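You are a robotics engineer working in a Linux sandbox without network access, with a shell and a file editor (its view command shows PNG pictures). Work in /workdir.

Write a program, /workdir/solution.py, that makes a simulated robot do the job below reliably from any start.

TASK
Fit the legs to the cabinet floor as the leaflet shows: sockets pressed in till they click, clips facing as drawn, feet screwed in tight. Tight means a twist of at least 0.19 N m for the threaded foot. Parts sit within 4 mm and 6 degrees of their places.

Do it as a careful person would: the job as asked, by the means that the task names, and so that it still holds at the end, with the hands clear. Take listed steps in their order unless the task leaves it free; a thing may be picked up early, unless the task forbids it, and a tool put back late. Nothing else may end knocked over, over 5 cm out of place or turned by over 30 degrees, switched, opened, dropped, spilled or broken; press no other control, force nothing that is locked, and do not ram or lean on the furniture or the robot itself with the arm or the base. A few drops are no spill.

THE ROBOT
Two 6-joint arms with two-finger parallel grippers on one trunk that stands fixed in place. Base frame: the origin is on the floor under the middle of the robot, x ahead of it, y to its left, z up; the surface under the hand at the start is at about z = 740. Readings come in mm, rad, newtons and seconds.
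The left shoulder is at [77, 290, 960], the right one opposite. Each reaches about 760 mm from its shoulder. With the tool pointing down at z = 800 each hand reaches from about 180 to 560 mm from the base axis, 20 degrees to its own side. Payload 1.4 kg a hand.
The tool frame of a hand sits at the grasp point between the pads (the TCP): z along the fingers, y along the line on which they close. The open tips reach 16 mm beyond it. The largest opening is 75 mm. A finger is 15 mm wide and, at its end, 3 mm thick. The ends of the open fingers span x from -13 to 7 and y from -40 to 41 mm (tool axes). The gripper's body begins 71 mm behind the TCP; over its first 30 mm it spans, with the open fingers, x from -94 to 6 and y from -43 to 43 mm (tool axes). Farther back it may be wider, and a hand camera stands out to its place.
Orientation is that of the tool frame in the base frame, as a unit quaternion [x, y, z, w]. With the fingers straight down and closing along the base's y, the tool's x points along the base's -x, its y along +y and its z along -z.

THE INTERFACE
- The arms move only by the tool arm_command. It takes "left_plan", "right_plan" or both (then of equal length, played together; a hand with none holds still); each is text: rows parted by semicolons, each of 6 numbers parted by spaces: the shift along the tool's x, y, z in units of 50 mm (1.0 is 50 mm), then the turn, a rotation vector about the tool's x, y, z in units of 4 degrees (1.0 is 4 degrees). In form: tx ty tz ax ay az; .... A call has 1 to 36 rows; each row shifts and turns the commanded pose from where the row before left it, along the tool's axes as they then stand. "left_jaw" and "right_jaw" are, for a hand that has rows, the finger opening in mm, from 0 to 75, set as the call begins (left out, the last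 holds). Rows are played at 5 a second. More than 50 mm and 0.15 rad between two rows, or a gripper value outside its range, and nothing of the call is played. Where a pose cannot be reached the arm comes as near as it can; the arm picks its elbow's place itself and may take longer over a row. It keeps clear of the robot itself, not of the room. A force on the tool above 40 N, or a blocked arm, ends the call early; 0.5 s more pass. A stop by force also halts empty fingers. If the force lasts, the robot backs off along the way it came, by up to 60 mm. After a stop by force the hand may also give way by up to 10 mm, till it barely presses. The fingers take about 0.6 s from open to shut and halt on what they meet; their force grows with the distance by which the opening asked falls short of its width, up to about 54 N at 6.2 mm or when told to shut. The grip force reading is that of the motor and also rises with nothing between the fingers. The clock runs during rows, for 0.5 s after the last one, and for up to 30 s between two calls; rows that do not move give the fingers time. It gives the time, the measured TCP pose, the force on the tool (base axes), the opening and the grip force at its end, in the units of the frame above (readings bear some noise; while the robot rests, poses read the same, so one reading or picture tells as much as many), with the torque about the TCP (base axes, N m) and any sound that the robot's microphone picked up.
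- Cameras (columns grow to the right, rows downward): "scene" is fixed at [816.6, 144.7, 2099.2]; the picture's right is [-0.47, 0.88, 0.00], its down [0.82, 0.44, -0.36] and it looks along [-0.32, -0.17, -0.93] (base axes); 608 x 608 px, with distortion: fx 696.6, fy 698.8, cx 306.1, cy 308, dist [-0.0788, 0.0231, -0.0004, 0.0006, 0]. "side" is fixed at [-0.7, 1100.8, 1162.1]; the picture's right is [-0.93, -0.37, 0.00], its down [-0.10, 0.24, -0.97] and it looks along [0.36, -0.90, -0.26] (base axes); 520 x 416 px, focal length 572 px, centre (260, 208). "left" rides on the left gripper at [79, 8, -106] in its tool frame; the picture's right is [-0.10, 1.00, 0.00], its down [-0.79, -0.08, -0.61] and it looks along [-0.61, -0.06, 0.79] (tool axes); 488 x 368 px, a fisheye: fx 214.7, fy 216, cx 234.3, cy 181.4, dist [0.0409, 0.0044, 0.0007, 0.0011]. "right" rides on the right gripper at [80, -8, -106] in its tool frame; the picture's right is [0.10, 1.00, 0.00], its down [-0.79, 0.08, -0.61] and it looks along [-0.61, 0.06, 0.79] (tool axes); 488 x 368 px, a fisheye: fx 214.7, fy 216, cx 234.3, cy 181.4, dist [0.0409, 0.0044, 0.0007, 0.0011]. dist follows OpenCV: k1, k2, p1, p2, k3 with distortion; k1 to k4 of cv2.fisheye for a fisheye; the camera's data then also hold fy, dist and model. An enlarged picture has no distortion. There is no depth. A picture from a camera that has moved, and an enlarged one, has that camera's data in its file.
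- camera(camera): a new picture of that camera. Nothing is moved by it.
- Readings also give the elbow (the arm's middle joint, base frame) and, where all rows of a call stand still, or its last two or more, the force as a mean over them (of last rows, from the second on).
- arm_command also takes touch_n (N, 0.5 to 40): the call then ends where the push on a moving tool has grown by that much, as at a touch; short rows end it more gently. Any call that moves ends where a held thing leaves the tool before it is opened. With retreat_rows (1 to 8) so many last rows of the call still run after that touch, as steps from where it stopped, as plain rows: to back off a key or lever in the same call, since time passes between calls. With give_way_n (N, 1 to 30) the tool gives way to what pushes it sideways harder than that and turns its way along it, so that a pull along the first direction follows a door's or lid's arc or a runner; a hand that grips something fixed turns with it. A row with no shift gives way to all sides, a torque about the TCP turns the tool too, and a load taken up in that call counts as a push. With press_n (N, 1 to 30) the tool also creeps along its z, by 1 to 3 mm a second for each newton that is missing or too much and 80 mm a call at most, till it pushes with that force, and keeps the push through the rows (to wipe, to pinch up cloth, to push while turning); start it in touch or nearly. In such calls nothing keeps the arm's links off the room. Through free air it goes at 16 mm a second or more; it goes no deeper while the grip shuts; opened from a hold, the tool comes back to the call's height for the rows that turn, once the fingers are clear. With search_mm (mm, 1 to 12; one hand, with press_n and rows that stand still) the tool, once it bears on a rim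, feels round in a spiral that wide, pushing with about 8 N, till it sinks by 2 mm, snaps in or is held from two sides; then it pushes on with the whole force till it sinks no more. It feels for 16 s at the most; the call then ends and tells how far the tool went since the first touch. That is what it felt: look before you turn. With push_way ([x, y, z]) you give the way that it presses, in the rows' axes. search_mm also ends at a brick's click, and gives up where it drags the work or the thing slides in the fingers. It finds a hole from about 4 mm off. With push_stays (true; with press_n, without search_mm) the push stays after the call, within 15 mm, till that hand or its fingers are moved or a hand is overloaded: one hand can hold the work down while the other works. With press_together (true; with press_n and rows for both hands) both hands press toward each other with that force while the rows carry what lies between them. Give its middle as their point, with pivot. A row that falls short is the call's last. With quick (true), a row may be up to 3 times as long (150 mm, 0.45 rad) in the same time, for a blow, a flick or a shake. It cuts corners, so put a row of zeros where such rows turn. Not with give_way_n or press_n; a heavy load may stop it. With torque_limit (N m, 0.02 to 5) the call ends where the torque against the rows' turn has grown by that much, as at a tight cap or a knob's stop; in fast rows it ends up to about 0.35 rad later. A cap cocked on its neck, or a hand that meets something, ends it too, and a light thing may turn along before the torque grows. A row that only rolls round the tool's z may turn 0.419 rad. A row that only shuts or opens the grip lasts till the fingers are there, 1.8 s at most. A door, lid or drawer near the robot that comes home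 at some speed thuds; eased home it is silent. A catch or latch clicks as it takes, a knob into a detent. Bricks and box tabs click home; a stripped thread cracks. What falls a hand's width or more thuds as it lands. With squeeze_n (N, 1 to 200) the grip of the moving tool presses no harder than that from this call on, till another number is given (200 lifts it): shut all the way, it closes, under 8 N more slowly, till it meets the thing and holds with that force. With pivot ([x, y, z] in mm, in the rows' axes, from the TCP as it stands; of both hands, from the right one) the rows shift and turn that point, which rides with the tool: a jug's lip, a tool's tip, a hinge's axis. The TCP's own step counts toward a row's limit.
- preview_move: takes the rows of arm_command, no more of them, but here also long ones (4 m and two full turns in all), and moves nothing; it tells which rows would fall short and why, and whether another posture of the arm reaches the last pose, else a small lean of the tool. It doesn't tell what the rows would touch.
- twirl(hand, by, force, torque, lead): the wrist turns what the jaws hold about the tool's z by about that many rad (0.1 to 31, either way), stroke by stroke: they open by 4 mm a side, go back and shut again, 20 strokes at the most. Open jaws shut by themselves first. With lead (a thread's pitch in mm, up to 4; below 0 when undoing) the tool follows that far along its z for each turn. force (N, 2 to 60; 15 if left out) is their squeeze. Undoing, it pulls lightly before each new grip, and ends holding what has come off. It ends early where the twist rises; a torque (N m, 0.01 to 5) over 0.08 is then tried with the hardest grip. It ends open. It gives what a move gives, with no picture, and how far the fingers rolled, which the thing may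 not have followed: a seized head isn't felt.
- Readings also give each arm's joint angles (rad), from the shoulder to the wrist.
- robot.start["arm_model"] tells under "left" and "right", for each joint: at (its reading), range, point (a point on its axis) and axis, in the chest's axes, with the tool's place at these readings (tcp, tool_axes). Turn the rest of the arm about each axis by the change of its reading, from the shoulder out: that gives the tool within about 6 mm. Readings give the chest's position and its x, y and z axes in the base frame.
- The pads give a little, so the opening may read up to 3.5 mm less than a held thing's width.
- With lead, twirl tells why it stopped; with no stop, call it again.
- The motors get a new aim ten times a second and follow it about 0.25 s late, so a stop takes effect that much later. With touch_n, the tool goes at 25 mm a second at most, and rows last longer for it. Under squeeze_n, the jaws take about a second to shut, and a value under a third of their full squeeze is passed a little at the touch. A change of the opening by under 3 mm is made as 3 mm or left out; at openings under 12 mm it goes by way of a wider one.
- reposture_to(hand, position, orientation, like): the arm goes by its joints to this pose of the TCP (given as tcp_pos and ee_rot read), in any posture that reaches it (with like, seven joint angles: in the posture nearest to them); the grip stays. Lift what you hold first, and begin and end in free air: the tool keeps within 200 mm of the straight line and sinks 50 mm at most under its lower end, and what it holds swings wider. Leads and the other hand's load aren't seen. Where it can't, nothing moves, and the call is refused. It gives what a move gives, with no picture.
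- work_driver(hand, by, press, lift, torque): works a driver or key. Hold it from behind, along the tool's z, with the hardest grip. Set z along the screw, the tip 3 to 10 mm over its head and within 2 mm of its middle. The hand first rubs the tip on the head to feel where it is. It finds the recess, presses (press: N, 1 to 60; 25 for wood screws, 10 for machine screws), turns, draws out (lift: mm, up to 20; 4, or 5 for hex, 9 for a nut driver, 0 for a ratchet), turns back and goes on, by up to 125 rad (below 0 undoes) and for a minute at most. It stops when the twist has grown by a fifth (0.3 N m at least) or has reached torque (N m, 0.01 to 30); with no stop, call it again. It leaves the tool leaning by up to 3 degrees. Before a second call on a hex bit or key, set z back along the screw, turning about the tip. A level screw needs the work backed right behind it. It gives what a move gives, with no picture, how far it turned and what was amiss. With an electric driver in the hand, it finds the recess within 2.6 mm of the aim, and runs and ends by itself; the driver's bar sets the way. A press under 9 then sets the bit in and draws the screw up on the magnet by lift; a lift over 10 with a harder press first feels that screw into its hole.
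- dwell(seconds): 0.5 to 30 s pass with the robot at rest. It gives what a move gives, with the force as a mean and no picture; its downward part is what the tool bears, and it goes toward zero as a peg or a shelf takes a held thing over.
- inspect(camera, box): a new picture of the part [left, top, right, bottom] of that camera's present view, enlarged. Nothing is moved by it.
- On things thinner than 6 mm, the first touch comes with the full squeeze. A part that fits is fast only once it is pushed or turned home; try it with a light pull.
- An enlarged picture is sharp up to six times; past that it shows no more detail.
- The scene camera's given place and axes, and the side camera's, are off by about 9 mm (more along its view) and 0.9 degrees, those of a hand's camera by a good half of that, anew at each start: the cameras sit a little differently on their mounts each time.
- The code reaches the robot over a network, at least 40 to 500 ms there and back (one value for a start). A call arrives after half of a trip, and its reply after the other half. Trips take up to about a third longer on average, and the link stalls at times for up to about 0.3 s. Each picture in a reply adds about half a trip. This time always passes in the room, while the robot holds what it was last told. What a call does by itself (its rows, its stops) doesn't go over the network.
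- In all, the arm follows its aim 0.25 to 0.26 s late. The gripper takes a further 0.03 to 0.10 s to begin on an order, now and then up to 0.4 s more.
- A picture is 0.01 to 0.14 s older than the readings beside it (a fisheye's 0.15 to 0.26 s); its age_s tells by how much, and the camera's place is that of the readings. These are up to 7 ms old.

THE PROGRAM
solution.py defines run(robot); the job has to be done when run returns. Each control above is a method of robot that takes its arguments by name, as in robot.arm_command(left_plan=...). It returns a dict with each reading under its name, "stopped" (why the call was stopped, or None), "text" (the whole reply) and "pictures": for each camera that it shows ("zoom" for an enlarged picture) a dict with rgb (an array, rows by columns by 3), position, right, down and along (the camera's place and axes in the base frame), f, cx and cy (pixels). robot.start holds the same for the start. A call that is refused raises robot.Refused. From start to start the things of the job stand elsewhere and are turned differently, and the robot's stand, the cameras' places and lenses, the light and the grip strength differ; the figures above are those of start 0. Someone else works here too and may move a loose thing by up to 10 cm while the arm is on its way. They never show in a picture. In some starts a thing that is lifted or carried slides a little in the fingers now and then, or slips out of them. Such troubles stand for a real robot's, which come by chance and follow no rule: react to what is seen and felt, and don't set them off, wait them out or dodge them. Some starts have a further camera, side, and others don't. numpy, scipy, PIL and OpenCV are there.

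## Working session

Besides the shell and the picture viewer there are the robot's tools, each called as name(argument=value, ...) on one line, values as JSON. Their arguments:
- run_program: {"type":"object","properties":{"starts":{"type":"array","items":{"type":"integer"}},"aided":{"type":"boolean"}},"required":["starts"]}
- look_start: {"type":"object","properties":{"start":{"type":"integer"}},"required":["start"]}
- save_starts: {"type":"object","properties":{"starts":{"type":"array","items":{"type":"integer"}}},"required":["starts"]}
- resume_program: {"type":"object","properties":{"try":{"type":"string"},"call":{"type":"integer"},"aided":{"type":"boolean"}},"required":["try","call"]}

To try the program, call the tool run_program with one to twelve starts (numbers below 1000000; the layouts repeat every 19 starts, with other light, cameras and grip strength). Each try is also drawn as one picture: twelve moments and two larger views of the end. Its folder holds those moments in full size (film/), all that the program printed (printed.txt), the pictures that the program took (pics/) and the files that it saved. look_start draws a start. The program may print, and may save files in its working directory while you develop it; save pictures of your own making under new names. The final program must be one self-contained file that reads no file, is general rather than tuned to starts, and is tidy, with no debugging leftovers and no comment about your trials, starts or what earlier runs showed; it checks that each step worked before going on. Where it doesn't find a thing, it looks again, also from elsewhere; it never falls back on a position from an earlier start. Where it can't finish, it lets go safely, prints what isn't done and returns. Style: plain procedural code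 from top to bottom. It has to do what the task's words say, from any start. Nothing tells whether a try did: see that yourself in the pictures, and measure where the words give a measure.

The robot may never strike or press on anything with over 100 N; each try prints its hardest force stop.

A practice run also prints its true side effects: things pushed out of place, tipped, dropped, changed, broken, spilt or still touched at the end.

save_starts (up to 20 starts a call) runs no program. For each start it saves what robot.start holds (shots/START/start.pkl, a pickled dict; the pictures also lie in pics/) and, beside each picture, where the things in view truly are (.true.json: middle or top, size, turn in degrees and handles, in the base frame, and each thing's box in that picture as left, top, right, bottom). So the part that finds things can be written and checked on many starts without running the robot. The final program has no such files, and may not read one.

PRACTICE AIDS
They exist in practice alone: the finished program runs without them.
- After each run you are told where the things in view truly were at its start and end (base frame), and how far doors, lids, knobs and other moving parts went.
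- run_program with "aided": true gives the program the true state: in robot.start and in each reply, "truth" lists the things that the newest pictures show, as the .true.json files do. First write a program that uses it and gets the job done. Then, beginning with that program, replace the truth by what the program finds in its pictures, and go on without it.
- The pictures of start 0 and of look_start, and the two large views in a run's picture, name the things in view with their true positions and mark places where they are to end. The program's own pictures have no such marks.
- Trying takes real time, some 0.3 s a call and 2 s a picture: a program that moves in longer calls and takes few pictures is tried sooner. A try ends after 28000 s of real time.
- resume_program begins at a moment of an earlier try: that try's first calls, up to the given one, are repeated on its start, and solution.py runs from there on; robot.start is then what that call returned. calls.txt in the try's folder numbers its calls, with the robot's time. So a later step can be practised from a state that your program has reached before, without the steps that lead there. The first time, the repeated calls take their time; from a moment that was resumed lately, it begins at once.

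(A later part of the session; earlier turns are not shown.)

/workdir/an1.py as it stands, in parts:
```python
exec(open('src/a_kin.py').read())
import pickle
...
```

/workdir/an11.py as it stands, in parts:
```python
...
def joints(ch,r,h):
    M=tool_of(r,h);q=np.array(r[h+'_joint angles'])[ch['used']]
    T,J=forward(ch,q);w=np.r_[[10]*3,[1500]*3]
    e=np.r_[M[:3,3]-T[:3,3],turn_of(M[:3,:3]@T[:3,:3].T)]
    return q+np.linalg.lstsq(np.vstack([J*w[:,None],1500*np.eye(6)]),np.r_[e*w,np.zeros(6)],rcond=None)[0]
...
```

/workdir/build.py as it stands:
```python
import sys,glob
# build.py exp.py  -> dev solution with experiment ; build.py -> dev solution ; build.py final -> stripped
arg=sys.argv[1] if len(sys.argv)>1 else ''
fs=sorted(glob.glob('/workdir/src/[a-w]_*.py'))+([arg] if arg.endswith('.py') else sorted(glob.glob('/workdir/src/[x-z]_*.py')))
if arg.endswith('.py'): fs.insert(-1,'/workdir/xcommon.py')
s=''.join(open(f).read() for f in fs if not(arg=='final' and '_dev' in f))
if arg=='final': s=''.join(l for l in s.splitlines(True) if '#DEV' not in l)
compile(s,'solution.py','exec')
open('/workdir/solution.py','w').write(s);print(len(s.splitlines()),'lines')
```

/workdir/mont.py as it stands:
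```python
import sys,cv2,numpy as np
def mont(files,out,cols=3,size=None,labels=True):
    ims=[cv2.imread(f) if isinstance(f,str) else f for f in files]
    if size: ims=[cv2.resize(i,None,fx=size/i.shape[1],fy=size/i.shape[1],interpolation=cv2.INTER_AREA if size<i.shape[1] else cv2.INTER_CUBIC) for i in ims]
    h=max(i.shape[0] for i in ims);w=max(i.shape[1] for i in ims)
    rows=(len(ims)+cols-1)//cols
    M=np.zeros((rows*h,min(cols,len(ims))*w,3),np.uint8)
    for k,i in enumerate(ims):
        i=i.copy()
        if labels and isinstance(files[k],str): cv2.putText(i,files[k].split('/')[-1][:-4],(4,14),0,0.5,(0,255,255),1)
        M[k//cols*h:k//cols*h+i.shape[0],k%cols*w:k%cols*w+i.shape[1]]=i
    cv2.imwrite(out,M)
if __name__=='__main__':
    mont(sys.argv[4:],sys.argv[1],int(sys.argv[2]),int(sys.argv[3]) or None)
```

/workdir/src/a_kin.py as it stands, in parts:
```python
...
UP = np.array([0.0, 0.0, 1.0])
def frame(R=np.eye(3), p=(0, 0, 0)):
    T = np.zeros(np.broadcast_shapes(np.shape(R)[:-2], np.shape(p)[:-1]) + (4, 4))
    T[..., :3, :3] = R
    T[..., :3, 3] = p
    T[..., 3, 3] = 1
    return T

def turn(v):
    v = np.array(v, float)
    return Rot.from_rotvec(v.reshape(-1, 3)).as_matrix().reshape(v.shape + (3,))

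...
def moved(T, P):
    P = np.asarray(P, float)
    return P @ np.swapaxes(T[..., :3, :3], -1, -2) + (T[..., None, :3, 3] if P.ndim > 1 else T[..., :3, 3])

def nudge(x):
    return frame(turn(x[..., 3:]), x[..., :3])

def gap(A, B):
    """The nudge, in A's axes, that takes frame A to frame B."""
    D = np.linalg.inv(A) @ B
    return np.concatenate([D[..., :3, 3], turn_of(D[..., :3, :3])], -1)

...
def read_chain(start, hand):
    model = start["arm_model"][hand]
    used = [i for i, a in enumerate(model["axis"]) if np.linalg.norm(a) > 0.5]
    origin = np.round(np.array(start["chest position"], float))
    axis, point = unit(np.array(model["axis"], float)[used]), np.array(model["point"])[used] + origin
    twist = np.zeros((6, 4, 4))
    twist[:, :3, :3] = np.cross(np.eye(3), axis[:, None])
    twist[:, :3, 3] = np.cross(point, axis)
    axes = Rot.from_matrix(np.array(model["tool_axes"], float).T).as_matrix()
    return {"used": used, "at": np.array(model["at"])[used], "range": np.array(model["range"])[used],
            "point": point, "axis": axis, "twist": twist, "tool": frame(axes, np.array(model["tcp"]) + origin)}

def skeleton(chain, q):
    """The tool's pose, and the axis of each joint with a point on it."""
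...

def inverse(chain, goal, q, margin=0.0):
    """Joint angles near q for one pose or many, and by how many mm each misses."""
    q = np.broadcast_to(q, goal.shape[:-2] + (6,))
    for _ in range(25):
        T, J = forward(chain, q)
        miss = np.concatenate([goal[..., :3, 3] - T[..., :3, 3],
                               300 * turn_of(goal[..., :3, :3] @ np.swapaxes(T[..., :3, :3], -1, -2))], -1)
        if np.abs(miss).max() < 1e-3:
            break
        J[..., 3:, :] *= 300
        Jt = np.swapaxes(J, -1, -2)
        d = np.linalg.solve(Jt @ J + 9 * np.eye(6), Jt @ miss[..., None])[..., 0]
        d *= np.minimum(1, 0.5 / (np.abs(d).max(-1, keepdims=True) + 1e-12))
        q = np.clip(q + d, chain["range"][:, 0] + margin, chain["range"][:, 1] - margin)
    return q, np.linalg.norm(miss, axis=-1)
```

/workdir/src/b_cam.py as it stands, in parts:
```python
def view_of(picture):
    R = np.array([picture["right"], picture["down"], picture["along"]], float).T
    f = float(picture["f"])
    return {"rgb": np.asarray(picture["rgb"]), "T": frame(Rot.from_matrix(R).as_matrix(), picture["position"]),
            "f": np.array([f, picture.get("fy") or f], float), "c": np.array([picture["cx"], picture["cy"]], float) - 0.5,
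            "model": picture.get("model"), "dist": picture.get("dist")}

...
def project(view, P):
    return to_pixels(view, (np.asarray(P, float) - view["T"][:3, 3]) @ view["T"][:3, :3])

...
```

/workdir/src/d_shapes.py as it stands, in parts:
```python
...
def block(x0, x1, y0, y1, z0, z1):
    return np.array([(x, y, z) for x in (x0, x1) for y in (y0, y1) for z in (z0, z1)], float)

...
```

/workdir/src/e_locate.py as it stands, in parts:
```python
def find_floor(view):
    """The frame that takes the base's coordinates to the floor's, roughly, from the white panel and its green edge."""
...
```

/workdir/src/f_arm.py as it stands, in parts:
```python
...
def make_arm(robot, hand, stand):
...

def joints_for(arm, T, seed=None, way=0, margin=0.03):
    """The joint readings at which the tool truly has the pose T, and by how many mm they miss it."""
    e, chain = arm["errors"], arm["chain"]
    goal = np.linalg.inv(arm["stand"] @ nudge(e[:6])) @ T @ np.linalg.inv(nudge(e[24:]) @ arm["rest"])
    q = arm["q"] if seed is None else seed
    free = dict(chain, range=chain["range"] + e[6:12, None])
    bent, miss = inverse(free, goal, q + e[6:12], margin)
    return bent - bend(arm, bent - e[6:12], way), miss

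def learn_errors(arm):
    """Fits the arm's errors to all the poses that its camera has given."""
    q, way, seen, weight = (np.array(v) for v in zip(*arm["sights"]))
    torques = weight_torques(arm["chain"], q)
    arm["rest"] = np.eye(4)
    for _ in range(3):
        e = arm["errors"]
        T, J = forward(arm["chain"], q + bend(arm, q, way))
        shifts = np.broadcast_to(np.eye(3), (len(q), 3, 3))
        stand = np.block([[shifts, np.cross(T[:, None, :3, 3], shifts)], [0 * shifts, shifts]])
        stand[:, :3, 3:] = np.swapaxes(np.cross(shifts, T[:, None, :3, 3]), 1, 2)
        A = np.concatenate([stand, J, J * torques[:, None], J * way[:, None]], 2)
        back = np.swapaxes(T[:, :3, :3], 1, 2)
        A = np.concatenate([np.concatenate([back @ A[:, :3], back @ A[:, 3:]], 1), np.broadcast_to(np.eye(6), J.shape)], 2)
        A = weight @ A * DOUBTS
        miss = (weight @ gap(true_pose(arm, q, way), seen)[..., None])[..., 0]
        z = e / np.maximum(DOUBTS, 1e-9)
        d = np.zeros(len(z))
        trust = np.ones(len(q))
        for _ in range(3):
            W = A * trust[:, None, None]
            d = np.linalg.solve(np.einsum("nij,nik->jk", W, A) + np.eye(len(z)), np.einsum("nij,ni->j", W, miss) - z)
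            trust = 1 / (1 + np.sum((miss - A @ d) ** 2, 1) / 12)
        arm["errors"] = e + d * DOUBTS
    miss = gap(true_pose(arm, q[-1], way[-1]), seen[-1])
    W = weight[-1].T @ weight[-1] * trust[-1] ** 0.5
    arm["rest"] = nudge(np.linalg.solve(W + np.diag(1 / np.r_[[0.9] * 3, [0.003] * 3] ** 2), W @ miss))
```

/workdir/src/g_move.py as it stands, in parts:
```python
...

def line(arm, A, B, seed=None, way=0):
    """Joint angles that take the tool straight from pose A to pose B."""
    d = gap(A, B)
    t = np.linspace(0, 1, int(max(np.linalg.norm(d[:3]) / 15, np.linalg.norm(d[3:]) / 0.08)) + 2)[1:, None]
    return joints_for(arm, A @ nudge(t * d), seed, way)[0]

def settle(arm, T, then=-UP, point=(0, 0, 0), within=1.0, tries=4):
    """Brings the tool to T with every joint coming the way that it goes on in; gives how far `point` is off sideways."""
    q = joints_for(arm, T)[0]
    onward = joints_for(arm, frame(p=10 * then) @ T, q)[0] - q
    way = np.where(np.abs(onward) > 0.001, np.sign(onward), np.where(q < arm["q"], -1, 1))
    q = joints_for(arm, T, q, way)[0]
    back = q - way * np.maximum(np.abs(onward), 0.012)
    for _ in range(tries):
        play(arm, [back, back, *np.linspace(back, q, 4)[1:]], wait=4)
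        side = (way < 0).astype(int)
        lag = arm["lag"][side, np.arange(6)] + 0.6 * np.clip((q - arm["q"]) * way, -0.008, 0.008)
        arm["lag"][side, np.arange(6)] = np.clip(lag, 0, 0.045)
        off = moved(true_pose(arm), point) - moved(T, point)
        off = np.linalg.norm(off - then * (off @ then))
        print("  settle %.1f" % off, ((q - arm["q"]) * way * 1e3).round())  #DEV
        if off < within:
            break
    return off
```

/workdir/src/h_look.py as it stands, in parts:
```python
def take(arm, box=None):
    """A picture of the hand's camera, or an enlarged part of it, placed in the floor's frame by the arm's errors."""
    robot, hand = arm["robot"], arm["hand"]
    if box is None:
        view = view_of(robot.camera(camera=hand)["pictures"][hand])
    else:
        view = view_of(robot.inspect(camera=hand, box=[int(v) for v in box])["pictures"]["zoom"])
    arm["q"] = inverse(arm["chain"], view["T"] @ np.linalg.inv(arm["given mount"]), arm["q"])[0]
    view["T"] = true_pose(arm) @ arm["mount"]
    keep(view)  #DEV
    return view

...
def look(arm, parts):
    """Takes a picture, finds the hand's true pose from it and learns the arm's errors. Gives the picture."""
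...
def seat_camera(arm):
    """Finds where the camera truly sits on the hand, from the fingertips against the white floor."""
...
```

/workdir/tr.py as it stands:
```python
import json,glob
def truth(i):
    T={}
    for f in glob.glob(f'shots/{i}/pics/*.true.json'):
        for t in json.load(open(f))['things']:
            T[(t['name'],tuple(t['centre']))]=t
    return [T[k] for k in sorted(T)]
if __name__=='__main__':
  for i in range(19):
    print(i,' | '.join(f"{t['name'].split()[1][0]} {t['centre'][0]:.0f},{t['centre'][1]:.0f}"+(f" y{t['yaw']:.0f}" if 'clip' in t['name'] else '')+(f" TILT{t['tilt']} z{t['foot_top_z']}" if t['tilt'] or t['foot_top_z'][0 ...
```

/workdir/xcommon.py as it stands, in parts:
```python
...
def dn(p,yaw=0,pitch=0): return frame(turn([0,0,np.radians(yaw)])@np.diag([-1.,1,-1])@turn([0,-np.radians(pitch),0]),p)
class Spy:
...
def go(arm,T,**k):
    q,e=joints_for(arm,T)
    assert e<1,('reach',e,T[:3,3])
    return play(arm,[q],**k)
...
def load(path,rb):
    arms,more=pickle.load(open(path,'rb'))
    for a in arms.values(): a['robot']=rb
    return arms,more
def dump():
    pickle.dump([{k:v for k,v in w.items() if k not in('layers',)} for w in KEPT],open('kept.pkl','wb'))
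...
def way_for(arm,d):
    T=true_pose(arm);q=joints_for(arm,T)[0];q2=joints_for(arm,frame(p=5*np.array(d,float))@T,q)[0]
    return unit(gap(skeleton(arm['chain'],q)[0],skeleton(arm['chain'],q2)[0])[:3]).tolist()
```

View /workdir/v/m.png

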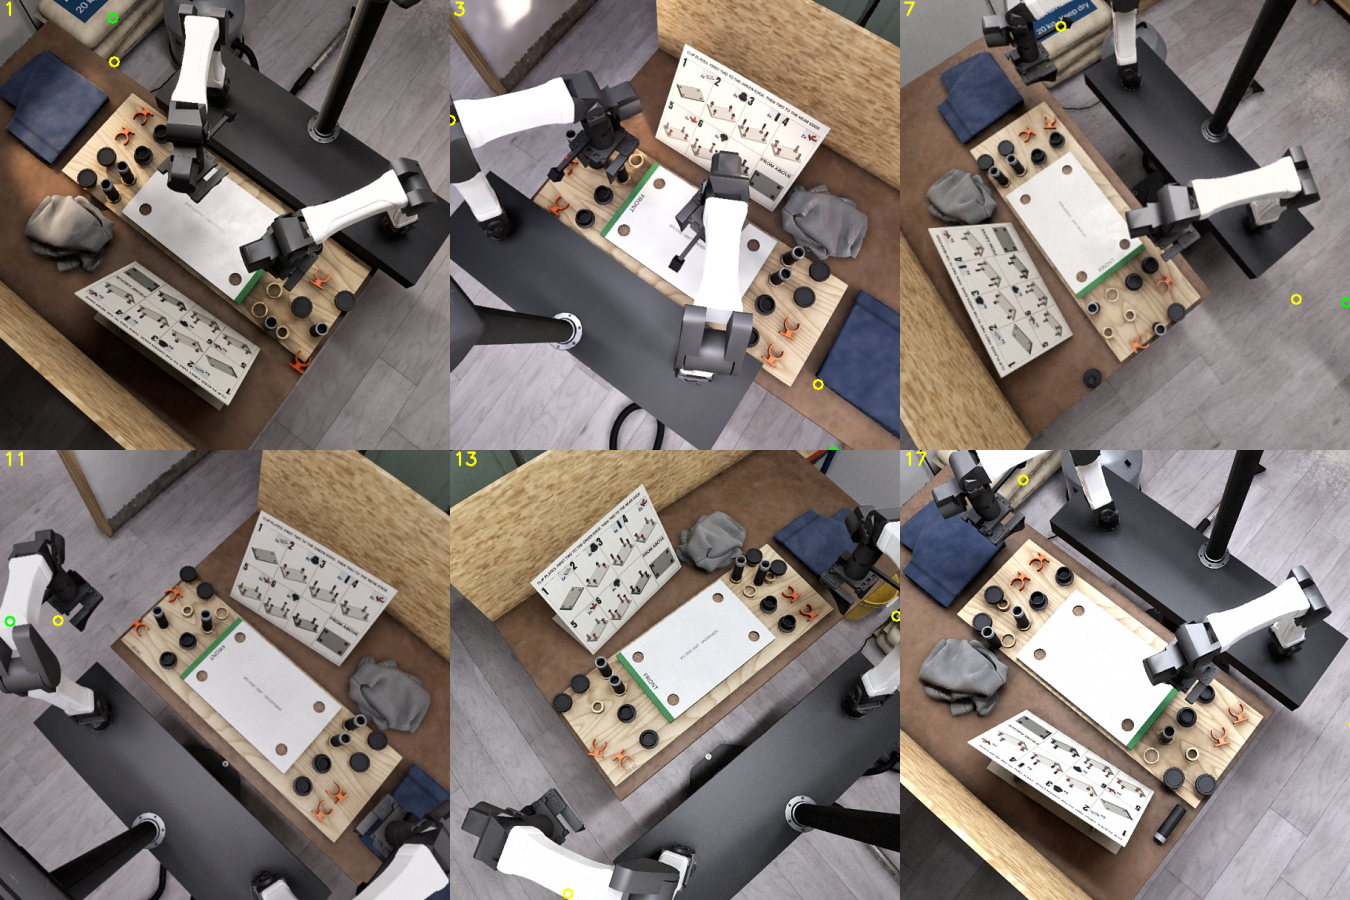

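```bash
cd /workdir && cp -r src src_old_ctx3 && python3 - <<'EOF'
import re
s=open('src/a_kin.py').read()
i=s.index('def inverse(')
s=s[:i]+'''def solve_joints(chain, goal):
    """Closed-form joint angles of an arm with a turning base, three parallel hinges and two wrist joints."""
    T, axes, points = chain["upright"]
    base, shoulder, elbow, hinge = points[:4]
    wrist = np.array([points[5, 0], base[1], points[5, 2]])
    x, y, z = np.moveaxis(moved(goal @ np.linalg.inv(T), wrist) - base, -1, 0)
    heading = np.arctan2(y, x)
    M = turn(np.multiply.outer(-heading, UP)) @ goal[..., :3, :3] @ T[:3, :3].T
    s = np.sign(axes[4, 0])
    slant = np.arctan2(s * M[..., 0, 1], s * M[..., 2, 1]) % (2 * np.pi)
    last, fore, upper = wrist[2] - hinge[2], (hinge - elbow)[[0, 2]], elbow[2] - shoulder[2]
    out = np.hypot(x, y) + base[0] - shoulder[0] - last * np.sin(slant)
    up = z + base[2] - shoulder[2] - last * np.cos(slant)
    length = np.hypot(*fore)
    bend = np.arccos(np.clip((out ** 2 + up ** 2 - upper ** 2 - length ** 2) / (2 * upper * length), -1, 1))
    q2 = np.arctan2(out, up) - np.arctan2(length * np.sin(bend), upper + length * np.cos(bend))
    q3 = bend - np.arctan2(*fore)
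    return np.stack([heading * np.sign(axes[0, 2]), q2, q3, slant - q2 - q3, np.arccos(np.clip(M[..., 1, 1], -1, 1)),
                     np.arctan2(s * M[..., 1, 0], -s * M[..., 1, 2])], -1)

def inverse(chain, goal):
    """Joint angles for one pose or many, with the small skews of the true axes worked in."""
    q = solve_joints(chain, goal)
    better = solve_joints(chain, goal @ np.linalg.inv(skeleton(chain, q)[0]) @ goal)
    return np.where(np.abs(better - q).max(-1, keepdims=True) < 0.05, better, q)

def leeway(chain, q):
    """How far the tightest joint is from its stop, or the elbow from full stretch; below 0 is out of reach."""
    return np.minimum(np.minimum(q - chain["range"][:, 0], chain["range"][:, 1] - q).min(-1), (q[..., 2] - 0.45) / 2)
'''
s=s.replace('''    return {"used": used, "at": np.array(model["at"])[used], "range": np.array(model["range"])[used],
            "point": point, "axis": axis, "twist": twist, "tool": frame(axes, np.array(model["tcp"]) + origin)}''','''    chain = {"used": used, "at": np.array(model["at"])[used], "range": np.array(model["range"])[used],
             "point": point, "axis": axis, "twist": twist, "tool": frame(axes, np.array(model["tcp"]) + origin)}
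    return dict(chain, upright=skeleton(chain, np.zeros(6)))''')
open('src/a_kin.py','w').write(s)
s=open('src/f_arm.py').read()
i=s.index('def joints_for(');j=s.index('def learn_errors')
s=s[:i]+'''def joints_for(arm, T, way=0):
    """The joint readings at which the tool truly has the pose T."""
    e = arm["errors"]
    bent = inverse(arm["chain"], np.linalg.inv(arm["stand"] @ nudge(e[:6])) @ T @ np.linalg.inv(nudge(e[24:]) @ arm["rest"]))
    return bent - bend(arm, bent - e[6:12], way)

'''+s[j:]
open('src/f_arm.py','w').write(s)
s=open('src/g_move.py').read()
s=s.replace('def line(arm, A, B, seed=None, way=0):','def line(arm, A, B, way=0):').replace('joints_for(arm, A @ nudge(t * d), seed, way)[0]','joints_for(arm, A @ nudge(t * d), way)')
s=s.replace('q = joints_for(arm, T)[0]','q = joints_for(arm, T)').replace('joints_for(arm, frame(p=10 * then) @ T, q)[0] - q','joints_for(arm, frame(p=10 * then) @ T) - q').replace('joints_for(arm, T, q, way)[0]','joints_for(arm, T, way)')
open('src/g_move.py','w').write(s)
s=open('src/h_look.py').read()
s=s.replace('view["T"] @ np.linalg.inv(arm["given mount"]), arm["q"])[0]','view["T"] @ np.linalg.inv(arm["given mount"]))')
open('src/h_look.py','w').write(s)
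s=open('xcommon.py').read()
s=s.replace('''    q,e=joints_for(arm,T)
    assert e<1,('reach',e,T[:3,3])''','''    q=joints_for(arm,T)
    assert leeway(arm['chain'],q)>0,('reach',q,T[:3,3])''').replace("q=joints_for(arm,T)[0];q2=joints_for(arm,frame(p=5*np.array(d,float))@T,q)[0]","q=joints_for(arm,T);q2=joints_for(arm,frame(p=5*np.array(d,float))@T)")
open('xcommon.py','w').write(s)
EOF
cat > t4.py <<'EOF'
from dev import *
rng=np.random.default_rng(0)
for i in(0,5,9):
  s=pickle.load(open(f'shots/{i}/start.pkl','rb'))
  for h in('left','right'):
    ch=read_chain(s,h)
    q=rng.uniform([-1.5,-.8,.5,-1.4,.4,-2],[1.5,1.5,2.6,1.4,2.7,2],(5000,6))
    T=skeleton(ch,q)[0];t=time.time();q2=inverse(ch,T);t=time.time()-t
    W=moved(T,[-44,0,-166])-ch['point'][0];ok=(W[:,0]>60)&(q[:,1:4].sum(1)>.2)&(abs(np.arctan2(W[:,1],W[:,0]))<1.6)
    e=np.abs(q2-q).max(1)[ok];g=np.abs(gap(T,skeleton(ch,q2)[0]))[ok]
    print(h,ok.sum(),np.percentile(e,[50,99,100])*1e3,g[:,:3].max(),t)
EOF
python3 t4.py
```

```text
left 3874 [0. 0. 0.] 5.639437448579088e-05 0.05342674255371094
right 3911 [0.   0.01 0.01] 0.00035835718642829306 0.04134416580200195
left 3850 [0. 0. 0.] 7.643377250587946e-05 0.042855024337768555
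right 3826 [0. 0. 0.] 2.628636821100372e-05 0.04594993591308594
left 3852 [0. 0. 0.] 5.691203381275045e-05 0.04568672180175781
right 3893 [0. 0. 0.] 2.979728930085912e-05 0.04645586013793945
```

```bash
cd /workdir && cat > x9.py <<'EOF'
def run(robot):
    rb=Spy(robot)
    arms={h:make_arm(rb,h,np.eye(4)) for h in('left','right')}
    park=lambda a:dn([100,a['side']*590,1000],80*a['side'])
    for a in arms.values(): go(a,park(a),jaw=75)
    scene=view_of(rb.camera(camera='scene')['pictures']['scene']);truth=rb.truth
    S=find_floor(scene);given=scene['T'];scene['T']=S@given
    views={'scene':scene}
    for name,(x0,x1,y0,y1) in {'zl':(-180,270,190,460),'zr':(-180,200,-460,-190),'zm':(-180,150,-230,230)}.items():
        uv=project(scene,block(x0,x1,y0,y1,740,860));lo,hi=np.clip(uv.min(0),0,608),np.clip(uv.max(0),0,608)
        v=view_of(rb.inspect(camera='scene',box=[int(k) for k in(*lo,*hi)])['pictures']['zoom']);v['T']=S@v['T'];views[name]=v
    try:
      for h,a in arms.items():
        a['stand']=S;s=a['side']
        def see(n,T,w=2):
            go(a,T,wait=w);views[h[0]+n]=look(a,[]);views[h[0]+n].pop('layers',0)
        see('0',dn([-90,s*130,930],-s*20,20))
        see('1',dn([-90,s*100,860],-s*20,5),3);seat_camera(a)
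        see('2',dn([-50,s*190,940],s*35,20))
        see('3',dn([0,s*330,960],s*0,35))
        see('4',dn([-50,s*420,940],-s*35,20))
        see('5',dn([60,s*260,930],s*20,30))
        see('6',dn([-70,s*330,950],0,5))
        go(a,S@park(a))
    finally:
        pickle.dump((views,truth,S,{h:{k:v for k,v in a.items() if k not in('robot','reply')} for h,a in arms.items()}),open('survey.pkl','wb'))
EOF
python3 build.py x9.py
```

```text
691 lines
```

run_program(starts=[7,4], aided=true)

```text
start 7: the program ran to its end; ended at 66 s after 40 calls; force stops 0; side effects: none; picture: runs/023_start7/film.png
truly, at the start (base frame, mm): leg tube middle [477.0, 371.0, 804.0], turned 103.0 degrees; leg tube middle [528.0, -317.0, 804.0], turned -90.0 degrees; leg tube middle [594.0, 207.0, 804.0], turned -90.0 degrees; leg tube middle [594.0, -317.0, 804.0], turned -90.0 degrees; kickboard clip middle [376.0, 283.0, 759.0], turned -76.0 degrees; kickboard clip middle [344.0, -404.0, 759.0], turned 143.0 degrees; kickboard clip middle [550.0, 373.0, 759.0], turned 78.0 degrees; kickboard clip middle [435.0, -416.0, 759.0], turned -84.0 degrees; leg socket middle [377.0, 207.0, 772.0], turned 100.0 degrees; threaded foot middle [404.0, 369.0, 774.0], turned 158.0 degrees; leg socket middle [365.0, -327.0, 772.0], turned -90.0 degrees; threaded foot middle [522.0, -400.0, 774.0], turned -90.0 degrees; leg socket middle [450.0, 217.0, 772.0], turned -90.0 degrees; threaded foot middle [728.0, 370.0, 762.0], turned -125.0 degrees; leg socket middle [450.0, -315.0, 772.0], turned -21.0 degrees; threaded foot middle [605.0, -400.0, 774.0], turned -90.0 degrees
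truly, at the end (base frame, mm): leg tube middle [477.0, 371.0, 804.0], turned 103.0 degrees; leg tube middle [528.0, -317.0, 804.0], turned -90.0 degrees; leg tube middle [594.0, 207.0, 804.0], turned -90.0 degrees; leg tube middle [594.0, -317.0, 804.0], turned -90.0 degrees; kickboard clip middle [376.0, 283.0, 759.0], turned -76.0 degrees; kickboard clip middle [344.0, -404.0, 759.0], turned 143.0 degrees; kickboard clip middle [550.0, 373.0, 759.0], turned 78.0 degrees; kickboard clip middle [435.0, -416.0, 759.0], turned -84.0 degrees; leg socket middle [377.0, 207.0, 772.0], turned 100.0 degrees; threaded foot middle [404.0, 369.0, 774.0], turned 158.0 degrees; leg socket middle [365.0, -327.0, 772.0], turned -90.0 degrees; threaded foot middle [522.0, -400.0, 774.0], turned -90.0 degrees; leg socket middle [450.0, 217.0, 772.0], turned -90.0 degrees; threaded foot middle [728.0, 370.0, 762.0], turned -125.0 degrees; leg socket middle [450.0, -315.0, 772.0], turned -21.0 degrees; threaded foot middle [605.0, -400.0, 774.0], turned -90.0 degrees
  look 459/521 (-12.2 11.1 7.7 | -1.5 2.2 3.1) (-12.1 11.1 7.8 | -1.5 2.2 3.1)
  look 353/399 (-1.5 2.5 1.5 | -0.2 0.1 -0.2) (-1.3 2.3 1.5 | -0.2 0.1 -0.2)
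  seat (3.7 2.2 -2.3 | 0.0 0.0 -0.1) 246 266
  look 235/277 (1.1 -1.2 1.7 | 0.8 -0.3 0.2) (0.8 -1.6 1.4 | 0.7 -0.2 0.2)
  look 196/243 (0.8 -0.5 -2.5 | 0.1 -0.1 -0.2) (0.2 -0.8 -2.0 | 0.1 0.0 -0.1)
  look 414/505 (0.0 -0.2 -0.4 | 0.0 0.0 -0.1) (0.1 -0.3 -0.2 | -0.0 0.0 -0.1)
  look 136/162 (-0.2 0.8 -1.2 | -0.1 -0.2 -0.1) (-0.5 0.7 -0.8 | -0.1 -0.1 -0.1)
  look 361/437 (0.7 -0.3 1.1 | 0.1 -0.3 0.1) (0.3 -0.2 0.8 | 0.1 -0.1 0.1)
  look 483/562 (-16.0 10.0 1.8 | 0.2 -4.6 3.0) (-16.1 10.0 1.8 | 0.2 -4.6 3.0)
  look 356/405 (0.1 -1.0 1.4 | 0.2 -0.2 0.3) (0.0 -0.8 1.3 | 0.2 -0.2 0.3)
  seat (1.8 -2.9 -2.1 | 0.1 0.1 -0.1) 238 266
  look 263/285 (1.9 3.7 -1.1 | -0.5 0.3 -0.4) (2.0 3.7 -1.0 | -0.4 0.2 -0.4)
  look 222/261 (-3.2 0.8 0.1 | 0.4 -0.0 -0.0) (-2.1 0.6 -0.1 | 0.3 -0.2 0.0)
  look 447/525 (-0.7 -2.2 -0.7 | 0.0 -0.5 0.2) (-0.6 -2.0 -0.5 | 0.0 -0.5 0.2)
  look 140/162 (1.2 0.6 1.2 | -0.5 0.0 -0.2) (0.9 1.2 1.3 | -0.2 0.1 -0.2)
  look 428/476 (-0.9 -0.4 0.0 | 0.3 -0.2 0.1) (-1.0 -0.3 -0.1 | 0.2 -0.2 0.1)

start 4: the program ran to its end; ended at 61 s after 40 calls; force stops 0; side effects: none; picture: runs/023_start4/film.png
truly, at the start (base frame, mm): leg tube middle [262.0, 380.0, 804.0], turned -79.0 degrees; leg tube middle [428.0, -217.0, 804.0], turned -90.0 degrees; leg tube middle [491.0, 353.0, 804.0], turned 104.0 degrees; leg tube middle [494.0, -217.0, 804.0], turned -90.0 degrees; kickboard clip middle [429.0, 469.0, 759.0], turned 176.0 degrees; kickboard clip middle [252.0, -315.0, 759.0], turned -92.0 degrees; kickboard clip middle [339.0, 428.0, 759.0], turned 160.0 degrees; kickboard clip middle [335.0, -316.0, 759.0], turned -84.0 degrees; leg socket middle [265.0, 317.0, 772.0], turned -90.0 degrees; threaded foot middle [422.0,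 390.0, 774.0], turned -90.0 degrees; leg socket middle [265.0, -227.0, 772.0], turned -90.0 degrees; threaded foot middle [422.0, -300.0, 774.0], turned -90.0 degrees; leg socket middle [350.0, 317.0, 772.0], turned -90.0 degrees; threaded foot middle [553.0, 444.0, 760.0], turned -69.0 degrees; leg socket middle [350.0, -227.0, 772.0], turned -90.0 degrees; threaded foot middle [505.0, -300.0, 774.0], turned -90.0 degrees
truly, at the end (base frame, mm): leg tube middle [262.0, 380.0, 804.0], turned -79.0 degrees; leg tube middle [428.0, -217.0, 804.0], turned -90.0 degrees; leg tube middle [491.0, 353.0, 804.0], turned 104.0 degrees; leg tube middle [494.0, -217.0, 804.0], turned -90.0 degrees; kickboard clip middle [429.0, 469.0, 759.0], turned 176.0 degrees; kickboard clip middle [252.0, -315.0, 759.0], turned -92.0 degrees; kickboard clip middle [339.0, 428.0, 759.0], turned 160.0 degrees; kickboard clip middle [335.0, -316.0, 759.0], turned -84.0 degrees; leg socket middle [265.0, 317.0, 772.0], turned -90.0 degrees; threaded foot middle [422.0, 390.0, 774.0], turned -90.0 degrees; leg socket middle [265.0, -227.0, 772.0], turned -90.0 degrees; threaded foot middle [422.0, -300.0, 774.0], turned -90.0 degrees; leg socket middle [350.0, 317.0, 772.0], turned -90.0 degrees; threaded foot middle [553.0, 444.0, 760.0], turned -69.0 degrees; leg socket middle [350.0, -227.0, 772.0], turned -90.0 degrees; threaded foot middle [505.0, -300.0, 774.0], turned -90.0 degrees
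  look 503/559 (2.8 -17.8 -10.6 | -1.3 -2.9 2.1) (2.8 -17.8 -10.7 | -1.3 -2.9 2.1)
  look 362/393 (-0.4 0.9 1.2 | 0.0 -0.1 0.1) (-0.4 0.9 1.2 | 0.0 -0.1 0.1)
  seat (-1.8 -0.3 6.6 | 0.2 0.0 -0.1) 245 265
  look 259/287 (2.1 -0.2 -0.7 | 0.4 -0.0 0.0) (1.8 -0.3 -0.7 | 0.4 0.0 -0.0)
  look 224/248 (-0.4 0.5 -0.8 | 0.4 -0.1 -0.6) (-1.0 0.2 -0.3 | 0.3 0.1 -0.5)
  look 457/513 (0.2 -0.7 0.0 | -0.1 -0.6 0.2) (-0.1 -0.6 0.1 | -0.1 -0.5 0.2)
  look 153/169 (0.2 0.7 -0.6 | 0.3 -0.2 -0.1) (-0.2 0.1 -0.1 | 0.1 -0.1 -0.1)
  look 427/471 (0.8 0.4 0.4 | 0.3 -0.1 0.0) (0.5 0.2 0.2 | 0.2 -0.1 0.0)
  look 493/564 (6.9 13.6 -9.7 | -1.4 -6.0 -1.8) (6.8 13.6 -9.8 | -1.4 -6.0 -1.8)
  look 341/395 (1.5 -2.5 4.4 | -0.4 -0.5 0.2) (1.3 -2.4 4.3 | -0.4 -0.4 0.2)
  seat (0.4 -0.3 -0.7 | -0.1 0.1 0.1) 251 266
  look 269/294 (2.8 0.5 -2.1 | -0.7 0.2 -0.2) (2.7 0.6 -1.9 | -0.6 0.2 -0.1)
  look 224/255 (-0.9 1.0 -1.3 | -0.5 -0.8 0.8) (-2.9 1.1 -0.3 | -0.5 -0.3 0.7)
  look 405/520 (-0.6 1.1 -0.3 | 0.3 -0.4 -0.2) (-0.7 0.9 -0.2 | 0.3 -0.3 -0.2)
  look 147/169 (-0.8 -1.9 0.5 | -0.3 -0.1 -0.3) (-0.7 -1.0 0.6 | -0.1 -0.1 -0.2)
  look 427/474 (-0.5 1.4 -1.1 | 0.1 -0.3 -0.1) (-0.5 1.1 -0.9 | 0.1 -0.2 -0.0)
```

```bash
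ls /workdir/runs | tail -3
```

```text
022_start6
023_start4
023_start7
```

```bash
cd /workdir && cat > an19.py <<'EOF'
from dev import *
import sys
V,tr,S,arms=pickle.load(open(glob.glob(f'runs/*_start{sys.argv[1]}/survey.pkl')[-1],'rb'))
ims=[]
for n in sys.argv[2:]:
    im=np.ascontiguousarray(V[n]['rgb'][...,::-1]);cv2.putText(im,n,(4,20),0,.8,(0,255,255),2);ims.append(im)
mont(ims,'v/m.png',3,488)
EOF
python3 an19.py 7 zl l2 l3 l4 l5 l6
```

```text
(no output)
```

View /workdir/v/m.png

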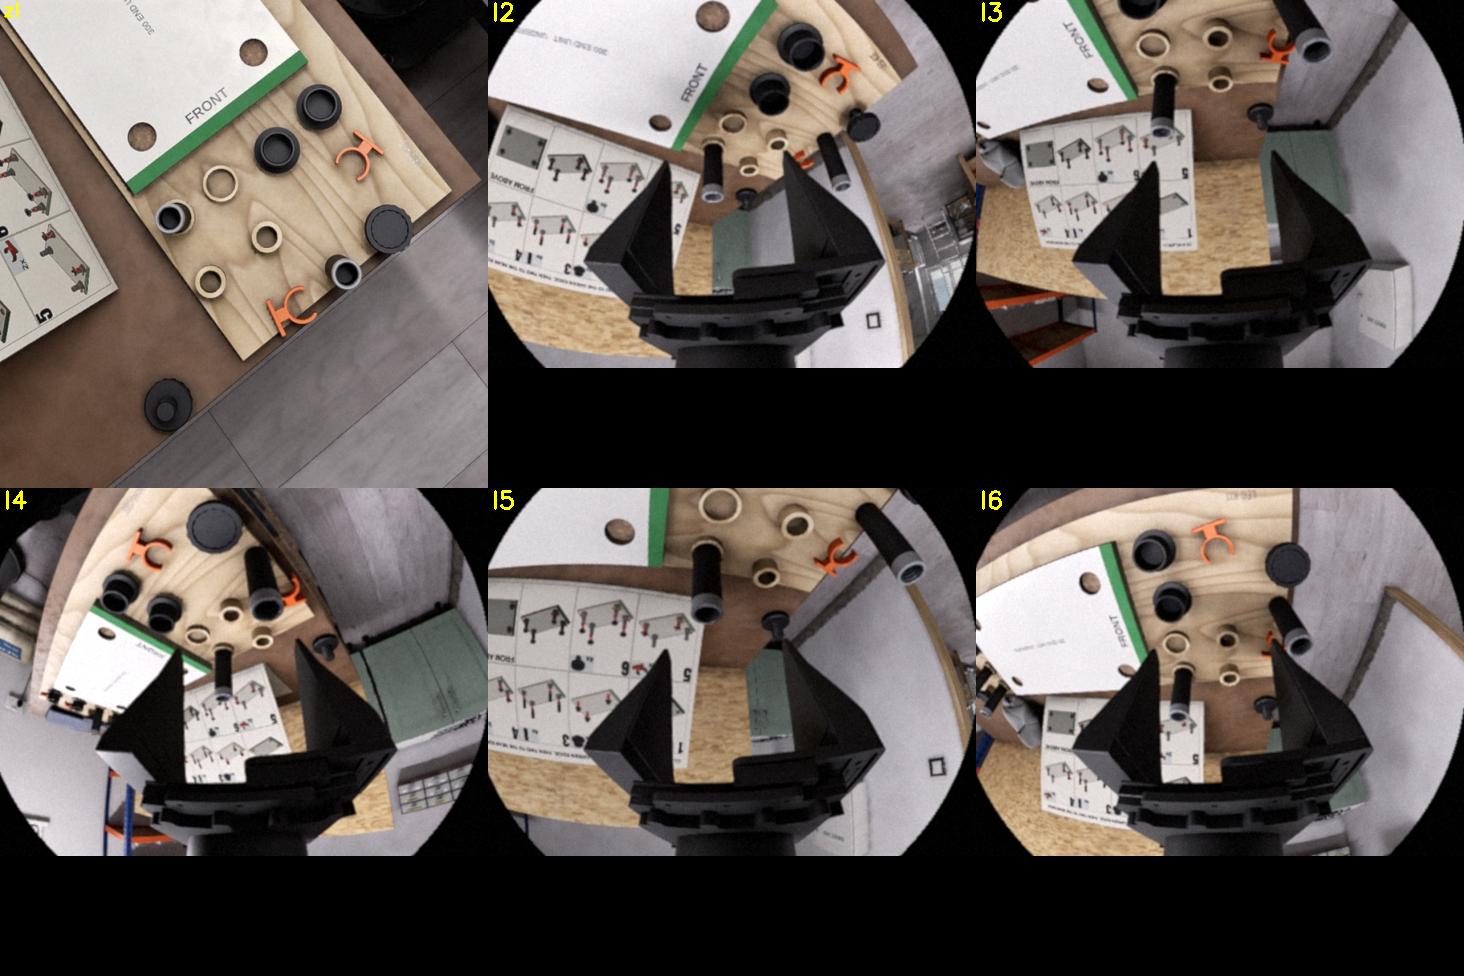

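```bash
cd /workdir
python3 - <<'EOF'
s=open('x9.py').read()
i=s.index("        def see(");j=s.index("        go(a,S@park(a))")
s=s[:i]+'''        def see(n,p,yaw,w=2):
            T=next(T for T in(dn(p,yaw,k) for k in range(0,60,4)) if leeway(a['chain'],joints_for(a,T))>0.1)
            go(a,T,wait=w);views[h[0]+n]=look(a,[]);views[h[0]+n].pop('layers',0)
        see('0',[-70,s*110,950],-s*20)
        see('1',[-90,s*100,860],-s*20,3);seat_camera(a)
        see('2',[-20,s*250,945],s*50)
        see('3',[-70,s*340,960],0)
        see('4',[-20,s*400,945],-s*45)
        see('5',[50,s*350,935],s*10)
'''+s[j:]
s=s.replace("    rb=Spy(robot)\n","    rb=Spy(robot);globals()['print']=lambda *a,**k:None\n")
open('x9.py','w').write(s)
EOF
python3 build.py x9.py
```

```text
691 lines
```

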